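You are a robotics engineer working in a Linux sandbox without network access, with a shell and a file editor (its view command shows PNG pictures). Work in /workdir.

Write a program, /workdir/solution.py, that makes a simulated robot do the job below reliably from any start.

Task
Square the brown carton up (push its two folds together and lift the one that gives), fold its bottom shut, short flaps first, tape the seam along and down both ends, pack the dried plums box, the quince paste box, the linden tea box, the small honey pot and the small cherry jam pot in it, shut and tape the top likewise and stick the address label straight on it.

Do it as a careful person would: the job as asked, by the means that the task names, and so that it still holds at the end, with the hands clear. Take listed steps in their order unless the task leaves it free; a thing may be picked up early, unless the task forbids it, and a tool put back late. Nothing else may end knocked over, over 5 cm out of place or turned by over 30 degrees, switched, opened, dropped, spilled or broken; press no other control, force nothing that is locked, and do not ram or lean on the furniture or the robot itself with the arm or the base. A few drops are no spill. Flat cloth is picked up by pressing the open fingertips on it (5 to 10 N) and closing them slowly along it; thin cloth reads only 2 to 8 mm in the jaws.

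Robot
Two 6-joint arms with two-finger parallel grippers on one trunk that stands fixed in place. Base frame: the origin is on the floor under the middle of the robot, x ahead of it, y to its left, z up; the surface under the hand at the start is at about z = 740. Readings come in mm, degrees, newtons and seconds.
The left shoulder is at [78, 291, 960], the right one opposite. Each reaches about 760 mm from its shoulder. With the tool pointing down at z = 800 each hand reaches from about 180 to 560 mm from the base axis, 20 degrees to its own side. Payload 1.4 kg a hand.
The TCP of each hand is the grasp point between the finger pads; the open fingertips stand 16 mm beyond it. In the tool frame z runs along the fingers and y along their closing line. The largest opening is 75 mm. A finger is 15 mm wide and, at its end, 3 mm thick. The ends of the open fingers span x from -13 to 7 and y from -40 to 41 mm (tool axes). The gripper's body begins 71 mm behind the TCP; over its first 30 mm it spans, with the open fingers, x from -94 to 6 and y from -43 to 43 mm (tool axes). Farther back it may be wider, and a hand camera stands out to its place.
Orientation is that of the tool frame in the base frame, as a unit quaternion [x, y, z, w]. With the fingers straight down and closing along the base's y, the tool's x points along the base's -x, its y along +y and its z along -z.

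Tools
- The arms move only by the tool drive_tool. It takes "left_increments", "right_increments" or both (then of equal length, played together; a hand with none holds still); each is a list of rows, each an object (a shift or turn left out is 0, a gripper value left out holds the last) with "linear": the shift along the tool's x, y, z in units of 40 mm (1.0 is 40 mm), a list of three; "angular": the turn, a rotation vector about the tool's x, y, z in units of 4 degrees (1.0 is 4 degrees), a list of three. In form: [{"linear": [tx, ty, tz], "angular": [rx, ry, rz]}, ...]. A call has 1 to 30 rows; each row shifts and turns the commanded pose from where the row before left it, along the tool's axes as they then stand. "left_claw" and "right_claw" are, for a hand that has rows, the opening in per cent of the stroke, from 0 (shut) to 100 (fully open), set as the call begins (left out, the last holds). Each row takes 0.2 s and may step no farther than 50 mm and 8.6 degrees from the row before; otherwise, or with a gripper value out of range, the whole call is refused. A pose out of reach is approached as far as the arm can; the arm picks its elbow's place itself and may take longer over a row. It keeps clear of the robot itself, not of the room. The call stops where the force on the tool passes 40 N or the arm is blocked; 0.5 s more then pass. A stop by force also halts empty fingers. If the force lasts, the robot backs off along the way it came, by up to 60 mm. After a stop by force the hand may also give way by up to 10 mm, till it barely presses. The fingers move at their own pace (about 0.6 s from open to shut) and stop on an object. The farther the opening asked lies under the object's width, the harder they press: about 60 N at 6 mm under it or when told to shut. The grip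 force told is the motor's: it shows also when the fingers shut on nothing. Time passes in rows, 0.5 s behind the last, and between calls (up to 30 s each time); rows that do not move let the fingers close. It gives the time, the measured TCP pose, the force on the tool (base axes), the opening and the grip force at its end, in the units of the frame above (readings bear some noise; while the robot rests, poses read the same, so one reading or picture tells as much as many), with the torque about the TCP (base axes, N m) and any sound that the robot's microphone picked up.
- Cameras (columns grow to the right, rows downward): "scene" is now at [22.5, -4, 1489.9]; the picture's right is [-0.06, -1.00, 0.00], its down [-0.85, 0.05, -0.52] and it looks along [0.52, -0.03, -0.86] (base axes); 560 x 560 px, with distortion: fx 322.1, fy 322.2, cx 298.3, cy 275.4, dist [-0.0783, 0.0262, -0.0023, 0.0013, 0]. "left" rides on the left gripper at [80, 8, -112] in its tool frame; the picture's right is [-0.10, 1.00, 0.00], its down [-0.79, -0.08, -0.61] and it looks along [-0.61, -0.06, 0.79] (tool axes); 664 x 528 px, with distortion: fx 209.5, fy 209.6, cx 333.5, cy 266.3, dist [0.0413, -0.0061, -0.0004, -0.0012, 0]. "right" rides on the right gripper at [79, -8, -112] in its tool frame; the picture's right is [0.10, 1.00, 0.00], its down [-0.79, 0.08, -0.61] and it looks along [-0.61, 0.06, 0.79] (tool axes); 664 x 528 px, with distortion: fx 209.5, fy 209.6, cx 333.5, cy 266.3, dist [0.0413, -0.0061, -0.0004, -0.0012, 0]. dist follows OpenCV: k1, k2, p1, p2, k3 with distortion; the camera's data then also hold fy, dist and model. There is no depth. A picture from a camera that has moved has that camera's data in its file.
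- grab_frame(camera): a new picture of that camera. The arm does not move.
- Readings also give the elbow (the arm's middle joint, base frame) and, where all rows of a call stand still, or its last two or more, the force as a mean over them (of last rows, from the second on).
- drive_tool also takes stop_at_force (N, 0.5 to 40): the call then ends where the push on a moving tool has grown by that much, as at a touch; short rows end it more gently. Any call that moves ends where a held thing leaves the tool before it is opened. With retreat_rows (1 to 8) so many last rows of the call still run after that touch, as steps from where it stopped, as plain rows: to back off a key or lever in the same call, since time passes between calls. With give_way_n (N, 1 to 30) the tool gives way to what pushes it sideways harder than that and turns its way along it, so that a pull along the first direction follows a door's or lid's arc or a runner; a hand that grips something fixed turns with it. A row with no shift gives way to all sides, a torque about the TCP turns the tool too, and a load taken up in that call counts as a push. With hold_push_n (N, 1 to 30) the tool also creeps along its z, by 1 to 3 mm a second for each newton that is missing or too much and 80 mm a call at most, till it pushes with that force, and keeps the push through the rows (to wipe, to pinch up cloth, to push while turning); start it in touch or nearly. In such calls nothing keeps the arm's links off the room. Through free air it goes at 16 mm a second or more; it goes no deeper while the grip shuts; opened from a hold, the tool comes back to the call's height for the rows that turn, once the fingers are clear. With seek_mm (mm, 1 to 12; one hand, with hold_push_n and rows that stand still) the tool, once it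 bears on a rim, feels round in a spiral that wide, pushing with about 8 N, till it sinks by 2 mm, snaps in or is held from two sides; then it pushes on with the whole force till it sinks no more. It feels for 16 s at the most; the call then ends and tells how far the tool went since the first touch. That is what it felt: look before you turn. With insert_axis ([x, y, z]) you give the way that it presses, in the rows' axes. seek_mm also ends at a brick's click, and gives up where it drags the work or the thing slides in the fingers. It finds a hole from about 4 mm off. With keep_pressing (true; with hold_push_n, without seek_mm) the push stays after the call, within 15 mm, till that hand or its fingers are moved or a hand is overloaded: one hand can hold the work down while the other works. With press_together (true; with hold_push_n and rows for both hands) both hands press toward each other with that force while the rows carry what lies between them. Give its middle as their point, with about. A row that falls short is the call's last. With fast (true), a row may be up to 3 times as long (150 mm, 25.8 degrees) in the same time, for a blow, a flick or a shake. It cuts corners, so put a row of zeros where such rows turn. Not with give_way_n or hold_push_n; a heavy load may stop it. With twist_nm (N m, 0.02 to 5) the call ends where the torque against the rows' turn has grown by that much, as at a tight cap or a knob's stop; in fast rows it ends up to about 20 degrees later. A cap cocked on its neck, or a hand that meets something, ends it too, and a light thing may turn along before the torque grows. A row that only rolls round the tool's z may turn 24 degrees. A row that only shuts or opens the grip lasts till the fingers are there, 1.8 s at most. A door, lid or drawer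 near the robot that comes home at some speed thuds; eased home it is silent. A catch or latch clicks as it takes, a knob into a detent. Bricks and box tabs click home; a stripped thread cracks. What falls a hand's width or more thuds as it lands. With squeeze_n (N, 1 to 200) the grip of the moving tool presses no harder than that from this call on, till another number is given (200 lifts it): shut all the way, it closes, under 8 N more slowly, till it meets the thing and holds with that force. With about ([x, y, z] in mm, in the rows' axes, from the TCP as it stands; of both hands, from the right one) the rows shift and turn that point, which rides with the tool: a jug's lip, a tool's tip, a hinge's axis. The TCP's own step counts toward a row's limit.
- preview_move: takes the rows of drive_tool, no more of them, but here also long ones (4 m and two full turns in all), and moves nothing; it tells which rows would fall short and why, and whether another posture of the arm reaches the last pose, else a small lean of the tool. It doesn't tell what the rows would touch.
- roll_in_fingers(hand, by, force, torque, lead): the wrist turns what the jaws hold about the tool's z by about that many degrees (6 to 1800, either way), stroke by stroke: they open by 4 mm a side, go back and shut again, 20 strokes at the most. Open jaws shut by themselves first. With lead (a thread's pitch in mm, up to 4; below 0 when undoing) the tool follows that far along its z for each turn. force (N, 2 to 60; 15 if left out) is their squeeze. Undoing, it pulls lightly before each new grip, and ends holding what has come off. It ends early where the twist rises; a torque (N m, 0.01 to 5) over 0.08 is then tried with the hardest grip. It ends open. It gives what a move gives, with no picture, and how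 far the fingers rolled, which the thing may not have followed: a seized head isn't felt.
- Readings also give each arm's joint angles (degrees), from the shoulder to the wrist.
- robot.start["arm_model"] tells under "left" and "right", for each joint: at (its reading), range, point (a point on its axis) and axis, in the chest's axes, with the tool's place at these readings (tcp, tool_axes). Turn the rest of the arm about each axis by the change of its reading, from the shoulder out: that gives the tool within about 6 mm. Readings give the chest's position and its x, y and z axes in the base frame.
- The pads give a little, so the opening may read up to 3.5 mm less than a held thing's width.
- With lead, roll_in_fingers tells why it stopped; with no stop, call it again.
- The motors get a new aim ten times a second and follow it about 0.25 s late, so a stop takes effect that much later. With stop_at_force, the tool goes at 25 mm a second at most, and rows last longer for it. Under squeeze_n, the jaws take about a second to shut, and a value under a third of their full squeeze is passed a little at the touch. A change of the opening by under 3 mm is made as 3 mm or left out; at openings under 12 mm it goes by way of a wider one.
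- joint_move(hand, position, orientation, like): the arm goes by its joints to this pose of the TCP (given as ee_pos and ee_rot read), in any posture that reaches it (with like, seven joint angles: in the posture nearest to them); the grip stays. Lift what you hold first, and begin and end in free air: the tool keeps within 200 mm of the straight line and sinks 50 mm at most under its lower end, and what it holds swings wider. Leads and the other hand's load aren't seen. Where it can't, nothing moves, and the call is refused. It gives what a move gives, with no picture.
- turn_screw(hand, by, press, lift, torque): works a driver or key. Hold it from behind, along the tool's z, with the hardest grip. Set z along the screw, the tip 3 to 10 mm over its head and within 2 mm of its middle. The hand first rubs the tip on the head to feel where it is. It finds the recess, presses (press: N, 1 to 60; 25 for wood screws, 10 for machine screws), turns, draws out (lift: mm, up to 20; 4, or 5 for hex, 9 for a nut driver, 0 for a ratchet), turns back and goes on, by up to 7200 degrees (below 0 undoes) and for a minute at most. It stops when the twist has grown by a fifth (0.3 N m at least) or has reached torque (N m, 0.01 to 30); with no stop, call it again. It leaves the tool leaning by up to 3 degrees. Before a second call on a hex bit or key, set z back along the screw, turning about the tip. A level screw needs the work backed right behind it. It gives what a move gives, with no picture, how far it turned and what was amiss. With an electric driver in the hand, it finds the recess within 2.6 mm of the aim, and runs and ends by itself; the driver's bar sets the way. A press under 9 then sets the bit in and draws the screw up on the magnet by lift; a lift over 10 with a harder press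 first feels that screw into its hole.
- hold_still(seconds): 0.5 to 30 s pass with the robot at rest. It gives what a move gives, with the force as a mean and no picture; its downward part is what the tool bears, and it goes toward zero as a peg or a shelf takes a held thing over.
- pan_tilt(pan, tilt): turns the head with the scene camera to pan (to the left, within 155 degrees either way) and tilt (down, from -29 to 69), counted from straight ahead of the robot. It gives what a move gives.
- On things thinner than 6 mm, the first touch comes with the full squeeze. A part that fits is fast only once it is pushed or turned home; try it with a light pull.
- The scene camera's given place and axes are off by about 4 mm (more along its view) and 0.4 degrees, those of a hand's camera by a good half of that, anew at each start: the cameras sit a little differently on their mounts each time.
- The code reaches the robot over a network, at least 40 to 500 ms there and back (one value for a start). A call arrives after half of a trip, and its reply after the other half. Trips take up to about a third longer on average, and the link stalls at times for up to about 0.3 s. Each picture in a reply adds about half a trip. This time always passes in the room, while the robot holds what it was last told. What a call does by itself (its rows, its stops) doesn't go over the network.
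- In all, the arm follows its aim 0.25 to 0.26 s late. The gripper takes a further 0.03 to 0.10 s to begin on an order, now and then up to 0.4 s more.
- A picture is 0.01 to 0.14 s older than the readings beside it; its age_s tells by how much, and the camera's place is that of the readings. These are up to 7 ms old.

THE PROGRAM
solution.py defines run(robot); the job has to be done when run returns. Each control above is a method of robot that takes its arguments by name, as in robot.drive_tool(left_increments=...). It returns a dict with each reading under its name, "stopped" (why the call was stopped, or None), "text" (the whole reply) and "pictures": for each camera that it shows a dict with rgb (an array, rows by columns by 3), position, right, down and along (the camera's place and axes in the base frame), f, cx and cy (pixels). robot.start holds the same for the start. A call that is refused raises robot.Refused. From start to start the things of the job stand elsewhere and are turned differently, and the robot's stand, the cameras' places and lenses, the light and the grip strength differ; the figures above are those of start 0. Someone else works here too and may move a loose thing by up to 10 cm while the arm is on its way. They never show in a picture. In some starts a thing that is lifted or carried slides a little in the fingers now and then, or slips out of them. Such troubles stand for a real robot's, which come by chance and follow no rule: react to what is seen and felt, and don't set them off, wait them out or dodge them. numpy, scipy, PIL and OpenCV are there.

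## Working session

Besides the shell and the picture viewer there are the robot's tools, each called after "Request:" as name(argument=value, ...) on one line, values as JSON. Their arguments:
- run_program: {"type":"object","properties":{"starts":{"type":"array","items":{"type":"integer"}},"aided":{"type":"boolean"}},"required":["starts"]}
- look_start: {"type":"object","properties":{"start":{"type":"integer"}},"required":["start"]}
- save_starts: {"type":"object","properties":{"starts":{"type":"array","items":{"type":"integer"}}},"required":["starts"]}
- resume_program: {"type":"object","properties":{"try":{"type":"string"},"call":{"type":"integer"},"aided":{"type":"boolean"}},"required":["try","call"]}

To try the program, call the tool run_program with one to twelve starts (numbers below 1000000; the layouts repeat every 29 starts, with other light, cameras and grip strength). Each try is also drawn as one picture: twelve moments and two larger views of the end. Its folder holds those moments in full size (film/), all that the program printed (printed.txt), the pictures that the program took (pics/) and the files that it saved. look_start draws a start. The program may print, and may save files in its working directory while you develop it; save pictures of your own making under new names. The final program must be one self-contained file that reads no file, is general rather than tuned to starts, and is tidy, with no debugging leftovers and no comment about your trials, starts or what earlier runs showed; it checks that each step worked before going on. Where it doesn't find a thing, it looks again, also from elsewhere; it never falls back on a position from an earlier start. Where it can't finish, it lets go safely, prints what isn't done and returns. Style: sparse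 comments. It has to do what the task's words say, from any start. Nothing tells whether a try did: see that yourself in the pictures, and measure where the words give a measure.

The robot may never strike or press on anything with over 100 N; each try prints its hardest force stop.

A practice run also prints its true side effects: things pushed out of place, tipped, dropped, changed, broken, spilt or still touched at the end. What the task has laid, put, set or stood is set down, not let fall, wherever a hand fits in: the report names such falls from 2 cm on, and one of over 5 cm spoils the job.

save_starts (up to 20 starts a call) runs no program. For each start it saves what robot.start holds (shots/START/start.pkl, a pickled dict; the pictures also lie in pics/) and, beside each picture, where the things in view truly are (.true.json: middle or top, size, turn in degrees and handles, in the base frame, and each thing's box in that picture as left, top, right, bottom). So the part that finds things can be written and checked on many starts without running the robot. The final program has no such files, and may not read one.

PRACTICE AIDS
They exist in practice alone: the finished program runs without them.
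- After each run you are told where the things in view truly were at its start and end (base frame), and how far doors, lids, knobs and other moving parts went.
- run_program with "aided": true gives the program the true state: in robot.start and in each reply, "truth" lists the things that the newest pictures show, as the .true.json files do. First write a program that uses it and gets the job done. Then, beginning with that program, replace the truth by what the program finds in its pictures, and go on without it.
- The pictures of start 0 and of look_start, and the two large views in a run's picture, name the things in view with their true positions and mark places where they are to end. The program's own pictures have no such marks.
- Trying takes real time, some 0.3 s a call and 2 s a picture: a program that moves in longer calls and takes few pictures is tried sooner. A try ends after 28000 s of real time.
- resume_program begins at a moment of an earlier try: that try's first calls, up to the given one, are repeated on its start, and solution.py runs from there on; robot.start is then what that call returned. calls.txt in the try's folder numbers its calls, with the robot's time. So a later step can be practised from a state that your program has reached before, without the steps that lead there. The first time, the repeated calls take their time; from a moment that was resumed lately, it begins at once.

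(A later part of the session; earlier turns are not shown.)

```bash
cd /workdir; cat src/a_core.py src/b_motion.py
```

```text
import itertools
from contextlib import contextmanager, suppress
from functools import lru_cache

import cv2
import numpy as np
from scipy import ndimage
from scipy.spatial.transform import Rotation, Slerp

TABLE = 740.0
X, Y, Z = np.eye(3)
SIDES = ('left', 'right')
SIGN = {'left': 1, 'right': -1}
JOINTS = [0, 1, 3, 4, 5, 6]
STIFFNESS = np.array([80., 80, 80, 10, 10, 10])          # N m per radian
UPPER_ARM, FOREARM, HAND_LINK, ELBOW_KINK = 264., 252.2, 74., 13.76
WRIST = np.array([-44., 0, -166.3])                      # where the last two joint axes meet, in the tool frame
DEADBAND = np.array([.22, .9, .72, .7, .8, .58])         # degrees that friction holds a joint back
MOST_BIAS = np.array([2., 2.5, 2.5, 7, 7, 6])
LINK_BALLS = 17


class Trouble(Exception):
    pass


# ---------------------------------------------------------------- geometry

def unit(v):
    return np.asarray(v, float) / np.linalg.norm(v)


def turn(axis, degrees):
    x, y, z = unit(axis)
    cross, angle = np.array([[0, -z, y], [z, 0, -x], [-y, x, 0]]), np.radians(degrees)[..., None, None]
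    return np.eye(3) + np.sin(angle) * cross + (1 - np.cos(angle)) * (cross @ cross)


def frame(place=(0, 0, 0), axes=np.eye(3)):
    pose = np.zeros((*np.broadcast_shapes(np.shape(place)[:-1], axes.shape[:-2]), 4, 4))
    pose[..., :3, :3], pose[..., :3, 3], pose[..., 3, 3] = axes, place, 1
    return pose


def xyz(x, y, z):
    return np.stack(np.broadcast_arrays(x, y, z), -1).astype(float)


def ways(*choices):
    """All combinations, as one array for each list of choices."""
    return np.array(list(itertools.product(*choices)), float).T


def apply(pose, points):
    return np.asarray(points, float) @ pose[:3, :3].T + pose[:3, 3]


def inverse(pose):
    return frame(-pose[:3, :3].T @ pose[:3, 3], pose[:3, :3].T)


def nudge(pose, step):
    """The pose shifted by step[:3] mm and turned in place by step[3:] degrees, in base axes."""
    return frame(pose[:3, 3] + step[:3], cv2.Rodrigues(np.radians(step[3:]))[0] @ pose[:3, :3])


def gap(a, b):
    """The step that nudges pose a to pose b."""
    spin = Rotation.from_matrix(b[:3, :3] @ a[:3, :3].T).as_rotvec(degrees=True)
    return np.r_[b[:3, 3] - a[:3, 3], spin]


def pointing(along, closing):
    """Tool axes with the fingers along one direction, closing along another."""
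    z = unit(along)
    y = unit(closing - z * (z @ closing))
    return np.c_[np.cross(y, z), y, z]


def line(a, b, mm=10., degrees=None):
    step = gap(a, b)
    count = max(1, np.linalg.norm(step[:3]) / mm, np.linalg.norm(step[3:]) / (degrees or min(7, mm / 3)))
    return [nudge(a, step * t) for t in np.linspace(0, 1, int(np.ceil(count)) + 1)[1:]]


def route(poses, mm=10., degrees=None):
    return [p for a, b in zip(poses, poses[1:]) for p in line(a, b, mm, degrees)]


def wrap(degrees, period=360.):
    return (degrees + period / 2) % period - period / 2


def heading(v):
    return np.degrees(np.arctan2(v[1], v[0]))


def level(degrees):
    return xyz(np.cos(np.radians(degrees)), np.sin(np.radians(degrees)), 0)


def stand(x, y, yaw, z=TABLE):
    return frame(xyz(x, y, z), turn(Z, yaw))


def spot(pose):
    return np.array([*pose[:2, 3], heading(pose[:3, 0])])


def grid(*axes):
    return np.stack(np.meshgrid(*axes, indexing='ij'), -1).astype(float).squeeze()


DOWN = pointing(-Z, Y)
TIP = np.array([-1., 0, 15])


def tip_at(place, axes, point=TIP):
    return frame(place, axes) @ frame(-np.asarray(point, float))


def back(pose, mm):
    return pose @ frame(np.multiply.outer(mm, -Z))


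def lifted(pose, mm):
    return frame(np.multiply.outer(mm, Z)) @ pose


# ---------------------------------------------------------------- arms

class Arm:
    """One arm. Poses and joint angles are true ones unless they are called read or sent."""

    def __init__(self, start, side):
        model = start['arm_model'][side]
        chest = frame(start['chest position'], Rotation.from_matrix(np.array(start['chest axes']).T).as_matrix())
        self.side = side
        self.zero = np.array(model['at'])[JOINTS]
        self.limits = np.array(model['range'])[JOINTS] + [2, -2]
        self.limits[2, 0] = 22
        self.points = apply(chest, np.array(model['point'])[JOINTS])
        self.axes = np.array([unit(chest[:3, :3] @ a) for a in np.array(model['axis'])[JOINTS]])
        self.tool = chest @ frame(model['tcp'], Rotation.from_matrix(np.array(model['tool_axes']).T).as_matrix())
        self.offset, self.base = np.zeros(6), np.eye(4)      # the calibration
        self.hold(None)
        self.read(start)
        self.asked = self.width
        self.lens = inverse(self.read_pose) @ camera_pose(start['pictures'][side])
        self.reset()

    def hold(self, thing, grasp=np.eye(4)):
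        """Notes what the hand holds; grasp is the tool's pose in the thing's frame."""
        self.thing, self.grasp, self.weight, self.middle, self.load = thing, grasp, 0., np.zeros(3), np.zeros((0, 4))
        if thing:
            self.weight, self.middle, self.load = thing.weight, apply(inverse(grasp), thing.middle), filling(moved(inverse(grasp), thing.body))

    @contextmanager
    def as_if(self, thing=None, grasp=None, **state):
        saved = dict(vars(self))
        if thing:
            self.hold(thing, grasp)
        vars(self).update(state)
        try:
            yield
        finally:
            vars(self).update(saved)

    def read(self, reply):
        self.read_pose = frame(reply[self.side + '_ee_pos'], Rotation.from_quat(reply[self.side + '_ee_rot']).as_matrix())
        self.read_q = np.array(reply[self.side + '_joint angles'])[JOINTS]
        self.width = reply[self.side + '_gripper_width']

    def reset(self):
        self.sent, self.sent_q = self.read_pose, self.read_q
        self.aim, self.rub, self.lead, self.bias = self.q, np.zeros(6), np.zeros(6), np.zeros(6)
        self.anchored = False

    @property
    def q(self):
        return self.read_q + self.slack(self.read_q)

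    @property
    def pose(self):
        return self.forward(self.q) @ inverse(self.nominal(self.read_q)) @ self.read_pose

    @property
    def goal(self):
        return self.forward(self.aim)

    def links(self, q):
        """Tool pose, joint places and joint axes for one or many sets of joint angles."""
        angles = np.radians(np.asarray(q) - self.zero)
        pose = np.broadcast_to(self.base, (*angles.shape[:-1], 4, 4)).copy()
        axes, place, points, directions = pose[..., :3, :3], pose[..., :3, 3], [], []
        for point, axis, angle in zip(self.points, self.axes, np.moveaxis(angles, -1, 0)):
            points.append(axes @ point + place)
            directions.append(axes @ axis)
            cross, angle = np.cross(np.eye(3), axis), angle[..., None, None]
            axes[:] = axes @ (np.eye(3) + np.sin(angle) * cross + (1 - np.cos(angle)) * (cross @ cross))
            place[:] = points[-1] - axes @ point
        return pose @ self.tool, np.stack(points, -2), np.stack(directions, -2)

    def forward(self, q):
        return self.links(q)[0]

    def nominal(self, q):
        return inverse(self.base) @ self.forward(q)

    def slack(self, q):
        """How far the joints truly stand from their readings: their offsets, and the play and flex under the hand's weight."""
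        pose, points, directions = self.links(q)
        middle = pose[..., None, :3, 3] + pose[..., None, :3, :3] @ [-35, 0, -120]
        torque = (np.cross(middle - points, -Z * .012) * directions).sum(-1)
        return self.offset + .18 * np.tanh(5 * torque) + 1.5 * torque / STIFFNESS

    def balls(self, q):
        """The room that hand, load and arm take, for each row of joint angles."""
        poses, points, directions = self.links(np.reshape(q, (-1, 6)))
        hand = np.vstack([hand_balls(self.width), self.load])
        centres = hand[:, :3] @ poses[:, :3, :3].transpose(0, 2, 1) + poses[:, None, :3, 3]
        wrist = poses[:, :3, 3] + poses[:, :3, :3] @ WRIST
        shoulder, elbow, knuckle = points[:, 1], points[:, 2], points[:, 3]
        side = directions[:, 1] * np.sign(np.cross(Z, wrist - points[:, 0])[:, None] @ directions[:, 1, :, None])[:, 0]
        kink = elbow + (knuckle - elbow) * .056 + np.cross(knuckle - elbow, side) * .231
        motor = np.cross(wrist - knuckle, side) / HAND_LINK * 60
        bones = ((shoulder - Z * 40, elbow, 7), (kink, knuckle, 7), (knuckle + motor * .35, wrist + motor, 3))
        centres = np.concatenate([*[np.linspace(a, b, n, axis=1) for a, b, n in bones], centres], 1)
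        radii = np.r_[np.repeat([42., 38, 35], [7, 7, 3]), hand[:, 3]]
        return np.concatenate([centres, np.broadcast_to(radii[:, None], (len(poses), len(radii), 1))], -1)

    def jacobian(self, q, point=(0, 0, 0)):
        pose, points, directions = self.links(q)
        point = apply(pose, point)
        return pose, np.vstack([np.cross(directions, point - points).T, directions.T])

    def joints(self, poses):
        """Joint angles for many poses, and how many degrees each pose is from the nearest limit."""
        poses = inverse(self.base) @ np.asarray(poses)
        axes = poses[..., :3, :3]
        wrist = poses[..., :3, 3] + axes @ WRIST - self.points[0] * [1, 1, 0]
        pan = np.arctan2(wrist[..., 1], wrist[..., 0])
        out = np.stack([np.cos(pan), np.sin(pan), 0 * pan], -1)
        side = np.cross(Z, out)
        along = axes[..., 2]
        dip = np.arctan2(-along[..., 2], (along * out).sum(-1))
        reach = np.hypot(wrist[..., 0], wrist[..., 1]) - 20 - HAND_LINK * np.cos(dip)
        rise = wrist[..., 2] - self.points[1, 2] + HAND_LINK * np.sin(dip)
        span = np.hypot(reach, rise)
        bend = np.arccos(np.clip((span ** 2 - UPPER_ARM ** 2 - FOREARM ** 2) / (2 * UPPER_ARM * FOREARM), -1, 1))
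        shoulder = np.arctan2(reach, rise) - np.arctan2(FOREARM * np.sin(bend), UPPER_ARM + FOREARM * np.cos(bend))
        below = -out * np.sin(dip)[..., None] - Z * np.cos(dip)[..., None]
        roll = np.arctan2(-(below * axes[..., 1]).sum(-1), (below * axes[..., 0]).sum(-1))
        sway = np.arcsin(np.clip((along * side).sum(-1), -1, 1))
        mirror = -SIGN[self.side]
        q = np.degrees(np.stack([pan * mirror, shoulder, bend, dip - shoulder - bend, -sway * mirror, roll * mirror], -1))
        q = wrap(q + [0, 0, ELBOW_KINK, 90 - ELBOW_KINK, 90, 0])
        read = q - self.offset
        return q, np.minimum(read - self.limits[:, 0], self.limits[:, 1] - read).min(-1)

    def solve(self, poses):
        """Joint angles for a pose or a path, or None where any of it is out of reach."""
        q, room = self.joints(poses)
        return q if room.min() >= 0 else None

    def give(self, q, force, point=(0, 0, 0)):
        """How far the command has to lead the joints to exert a force (and a torque, in N mm) at a point of the tool."""
        return np.degrees(self.jacobian(q, point)[1][:len(force)].T @ force / 1000 / STIFFNESS)

    def correct(self, point=None, normal=None, gain=.7):
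        """Adds the joints' error to the command, except for what a surface that the point bears on accounts for."""
        error = self.aim - self.q
        if normal is not None:
            lever = normal @ self.jacobian(self.q, point)[1][:3]
            error = error - lever / STIFFNESS * (lever @ error) / (lever @ (lever / STIFFNESS))
        self.bias = np.clip(self.bias + gain * error, -MOST_BIAS, MOST_BIAS)

    def rows(self, path, leads):
        """Rows for a joint path; the command runs ahead of each joint by its friction."""
        rows = []
        for q, lead in zip(path, leads):
            self.rub = np.clip(self.rub + (q - self.aim) / .15, -1, 1)
            self.aim, self.lead = q, lead
            if self.weight:
                lead = lead + self.give(q, Z * self.weight, self.middle)
            low, high = (self.limits + [-1.5, 1.5]).T
            self.sent_q = np.clip(q - self.slack(q) + lead + self.bias + self.rub * (DEADBAND + .15 * np.abs(lead)), low, high)
            steps = []
            for pose in line(self.sent, self.nominal(self.sent_q), 48, 8.4):
                step = gap(self.sent, pose).reshape(2, 3) @ self.sent[:3, :3]
                steps.append({'linear': (step[0] / 40).tolist(), 'angular': (step[1] / 4).tolist()})
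                self.sent = pose
            rows.append(steps)
        return rows


def camera_pose(picture):
    axes = np.c_[picture['right'], picture['down'], picture['along']]
    return frame(picture['position'], Rotation.from_matrix(axes).as_matrix())


# ---------------------------------------------------------------- room taken by the arms

def chain(a, b, radius, count):
    return np.c_[np.linspace(a, b, count), np.broadcast_to(radius, count)]


@lru_cache(maxsize=64)
def hand_balls(width):
    """The hand as balls (x, y, z, radius) in the tool frame."""
    parts = [chain([-44, 0, -105], [-44, 0, -185], 32, 4),
             chain([0, 0, -125], [70, 0, -122], 10, 5), chain([83, 0, -118], [83, 0, -118], 24, 1)]
    for y in (-30, -10, 10, 30):
        parts.append(chain([-7, y, -78], [-81, y, -78], 15, 5))
    parts += [chain([x, -38, -69], [x, 38, -69], 5, 5) for x in (2, -90)]
    for z, back, thick in ((13, -9, 3), (4, -14, 6), (-7, -23, 9), (-20, -35, 12), (-36, -57, 17), (-54, -94, 23)):
        r = thick / 2
        for side in (-1, 1):
            y = side * (width / 2 + r)
            parts.append(chain([6 - r, y, z], [back + r, y, z], r, 3 + (z < -30) + (z < -50)))
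    return np.vstack(parts)


def box_distance(balls, pose, half):
    reach = np.abs((balls[..., :3] - pose[:3, 3]) @ pose[:3, :3]) - half
    return np.linalg.norm(np.maximum(reach, 0), axis=-1) + np.minimum(reach.max(-1), 0) - balls[..., 3]


def ball_distance(a, b):
    between = np.linalg.norm(a[..., :, None, :3] - b[..., None, :, :3], axis=-1) - a[..., :, None, 3] - b[..., None, :, 3]
    return between.min((-1, -2))


def block(pose, size):
    return pose, np.asarray(size, float) / 2


def cuboid(low, high):
    return block(frame(np.add(low, high) / 2), np.subtract(high, low))


def moved(pose, blocks):
    return [(pose @ place, half) for place, half in blocks]


def filling(blocks):
    balls = []
    for pose, half in blocks:
        radius = half.min()
        centres = ways(*[np.linspace(radius - h, h - radius, int(np.ceil(1.3 * (h / radius - 1.2))) + 1) for h in half]).T
        balls.append(np.c_[apply(pose, centres), np.full(len(centres), radius + 2)])
    return np.vstack(balls)


BODY = [block(frame([31, 0, 872]), [208, 830, 40]), block(frame([-37, 0, 1200]), [90, 90, 700])]
from a_core import *


# ---------------------------------------------------------------- moving

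class Mover:
    """Both arms, and the blocks that free moves keep clear of."""

    def __init__(self, robot):
        self.robot, self.reply = robot, robot.start
        self.arms = {side: Arm(robot.start, side) for side in SIDES}
        self.left, self.right = self.arms['left'], self.arms['right']
        self.blocks = {'table': [block(frame([650, 0, TABLE - 50]), [800, 2000, 100])]}
        self.dice, self.sounds = np.random.default_rng(0), []

    def take(self, reply):
        self.reply = reply
        self.sounds += [sound for sound in ('rip', 'snap') for row in reply['text'].split('\n') if row.startswith('heard') and sound in row]
        for arm in self.arms.values():
            arm.read(reply)
        return reply

    def wait(self, seconds):
        self.take(self.robot.hold_still(seconds=seconds))

    def other(self, arm):
        return self.right if arm is self.left else self.left

    def self_room(self, arm, q):
        """The robot keeps clear of itself by its readings."""
        balls = arm.balls(q - arm.offset)
        balls[..., :3] = apply(inverse(arm.base), balls[..., :3])
        body = np.min([box_distance(balls[:, 10:], *b).min(-1) for b in BODY], 0)
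        return np.minimum(body - 31, ball_distance(balls[:, LINK_BALLS:], balls[:, :5]) - 15)

    def distance(self, balls, ignore=()):
        return np.min([box_distance(balls, *b).min(-1) for name, blocks in self.blocks.items() if name not in ignore for b in blocks], 0)

    def room(self, arm, q, margin=18):
        """For each row of joint angles, the clearance in mm beyond the margins."""
        balls, other = arm.balls(q), self.other(arm)
        return np.min([self.self_room(arm, q), ball_distance(balls, other.balls(other.aim)) - 35, self.distance(balls) - margin], 0)

    def drive(self, paths, leads=None, rest=2, preview=False, regardless=False, **options):
        """Plays joint paths, one for each arm that moves. With preview, it moves nothing and returns False if the robot objects."""
        count = max(map(len, paths.values())) + rest
        leads = {arm: padded((leads or {}).get(arm, [arm.lead]), count) for arm in paths}
        saved = {arm: dict(vars(arm)) for arm in paths}
        steps = {arm: arm.rows(padded(path, count), leads[arm]) for arm, path in paths.items()}
        rows = {arm: [] for arm in paths}
        for i in range(count):
            longest = max(len(s[i]) for s in steps.values())
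            for arm in paths:
                rows[arm] += steps[arm][i] + [{}] * (longest - len(steps[arm][i]))
        count = len(rows[arm])
        for i, part in enumerate(np.array_split(np.arange(count), -(-count // 30))):
            call = {arm.side + '_increments': [rows[arm][k] for k in part] for arm in paths}
            if preview and not i and 'fall short' in self.robot.preview_move(**call)['text']:
                for arm in paths:
                    vars(arm).update(saved[arm])
                return False
            reply = self.take(self.robot.drive_tool(**call, **options))
            if reply['stopped'] or 'out of reach' in reply['text']:
                for arm in self.arms.values():
                    arm.reset()
                if not (regardless and 'left the tool' in reply['text']):
                    raise Trouble(reply['stopped'] or 'an arm fell short of its path')
                done = sum(np.abs(np.array(padded(path, len(leads[arm]))) - arm.q).sum(1) for arm, path in paths.items()).argmin()
                return self.drive({arm: padded(path, len(leads[arm]))[done:] for arm, path in paths.items()},
                                  {arm: leads[arm][done:] for arm in paths}, regardless=True)
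        return True

    def anchor(self, arm):
        """Makes the robot's commanded pose known again; for a hand in free air."""
        arm.sent = arm.nominal(arm.sent_q)
        spin = Rotation.from_matrix(arm.sent[:3, :3]).as_quat()
        self.take(self.robot.joint_move(hand=arm.side, position=arm.sent[:3, 3].tolist(), orientation=spin.tolist()))
        arm.anchored = True

    def push(self, *moves, **options):
        """Each move is (arm, poses) or (arm, poses, forces that the tool is to exert along them)."""
        paths, leads = {}, {}
        for arm, poses, *forces in moves:
            paths[arm] = arm.solve(poses)
            if paths[arm] is None:
                raise Trouble('the %s hand cannot reach along its path' % arm.side)
            forces = np.asarray(forces[0] if forces else np.zeros(3), float)
            forces = np.broadcast_to(forces, (len(poses), forces.shape[-1]))
            leads[arm] = [arm.give(q, force) for q, force in zip(paths[arm], forces)]
        return self.drive(paths, leads, **options)

    def follow(self, arm, poses, forces=np.zeros(3), point=None, normals=None, step=3):
        """Like push, but a few rows at a time, correcting as it goes."""
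        forces = np.broadcast_to(forces, (len(poses), np.shape(forces)[-1]))
        for i in range(0, len(poses), step):
            last = min(i + step, len(poses)) - 1
            self.push((arm, poses[i:i + step], forces[i:i + step]), rest=0)
            arm.correct(point, None if normals is None else normals[last])

    def slide(self, arm, *poses, mm=12, **options):
        return self.push((arm, route([arm.goal, *poses], mm)), **options)

    def roomier(self, arm, pose):
        """The nearest pose, from this one back or up, that leaves room for the errors of a free move."""
        behind, above = ways(range(0, 61, 12), range(0, 61, 12))
        poses = lifted(back(pose, behind), above)
        q, reach = arm.joints(poses)
        room = np.minimum(self.room(arm, q), 0) - 999 * (reach < 2) - 999 * (np.abs(q - q[0]).max(1) > 30)
        return poses[(room - (behind + above) / 20).argmax()]

    def travel(self, arm, goal, pace=6):
        """A free move around the known blocks, to joint angles."""
        start = self.roomier(arm, arm.goal)
        if not np.allclose(start, arm.goal):
            self.slide(arm, start)
        ends = np.minimum(self.room(arm, [arm.aim, goal]), 0)

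        def free(a, b):
            path = joint_line(a, b, 2.5)
            near = np.linalg.norm(arm.forward(path)[:, None, :3, 3] - arm.forward([arm.aim, goal])[:, :3, 3], axis=-1)
            return (self.room(arm, path) >= np.minimum(ends - 3 + near / 8, 0).min(-1)).all()

        for stops in self.detours(arm, goal, free):
            arm.bias = np.zeros(6)
            path = np.vstack([joint_line(a, b, pace) for a, b in zip(stops, stops[1:])])
            if self.drive({arm: path}, {arm: [np.zeros(6)]}, preview=True):
                return arm.anchored or self.anchor(arm)
        raise Trouble('no free way for the %s hand' % arm.side)

    def come(self, arm, pose):
        """To a pose in free air, exactly."""
        near = self.roomier(arm, pose)
        if arm.solve([pose, near]) is None:
            raise Trouble('the %s hand cannot reach a pose' % arm.side)
        self.travel(arm, arm.solve(near))
        self.settle(arm, 3)
        if not np.allclose(near, pose):
            self.slide(arm, pose)
        self.settle(arm, times=2)

    def detours(self, arm, goal, free):
        start = arm.aim
        if free(start, goal):
            yield [start, goal]
        spread = self.dice.normal(size=(500, 6)) * [14, 18, 20, 22, 15, 20] * self.dice.uniform(.3, 2, (500, 1))
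        vias = start + (goal - start) * self.dice.uniform(size=(500, 1)) + spread + [0, -10, -8, 0, 0, 0]
        vias = np.clip(vias, *(arm.limits + arm.offset[:, None] + [3, -3]).T)
        vias = vias[self.room(arm, vias) > 0]
        cost = sum(np.linalg.norm((vias - end) * [1.5, 1.5, 1, .7, .5, .3], axis=1) for end in (start, goal))
        outs, ins = [], []
        for via in vias[np.argsort(cost)]:
            leaves, arrives = free(start, via), free(via, goal)
            if leaves and arrives:
                yield [start, via, goal]
            outs += [via] * int(leaves)
            ins += [via] * int(arrives)
        for a, b in itertools.product(outs[:20], ins[:20]):
            if free(a, b):
                yield [start, a, b, goal]

    def grip(self, arm, mm, **options):
        self.take(self.robot.drive_tool(**{arm.side + '_increments': [{}], arm.side + '_claw': mm / .75}, **options))
        arm.asked, before = mm, mm
        for _ in range(6):
            if abs(arm.width - before) < .4:
                break
            before = arm.width
            self.wait(.5)
        return arm.width

    def settle(self, arm, mm=1.5, times=4):
        """Takes out what friction and sag have left of the error, in free air."""
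        for _ in range(times):
            error = arm.aim - arm.q
            if np.linalg.norm(gap(arm.pose, arm.goal) * [1, 1, 1, 1.5, 1.5, 1.5]) < mm:
                return
            off = np.abs(error) > .12
            turned = off & (arm.rub * error < 0)
            arm.bias = arm.bias + error * (off & ~turned) * .9
            arm.rub = np.where(off, np.sign(error), arm.rub)
            self.drive({arm: [arm.aim]}, rest=1)


def padded(rows, count):
    return list(rows) + [rows[-1]] * (count - len(rows))


def joint_line(a, b, degrees):
    return np.linspace(a, b, int(np.abs((b - a) * [1.3, 1.3, 1, .8, .8, .6]).max() / degrees) + 2)[1:]
```

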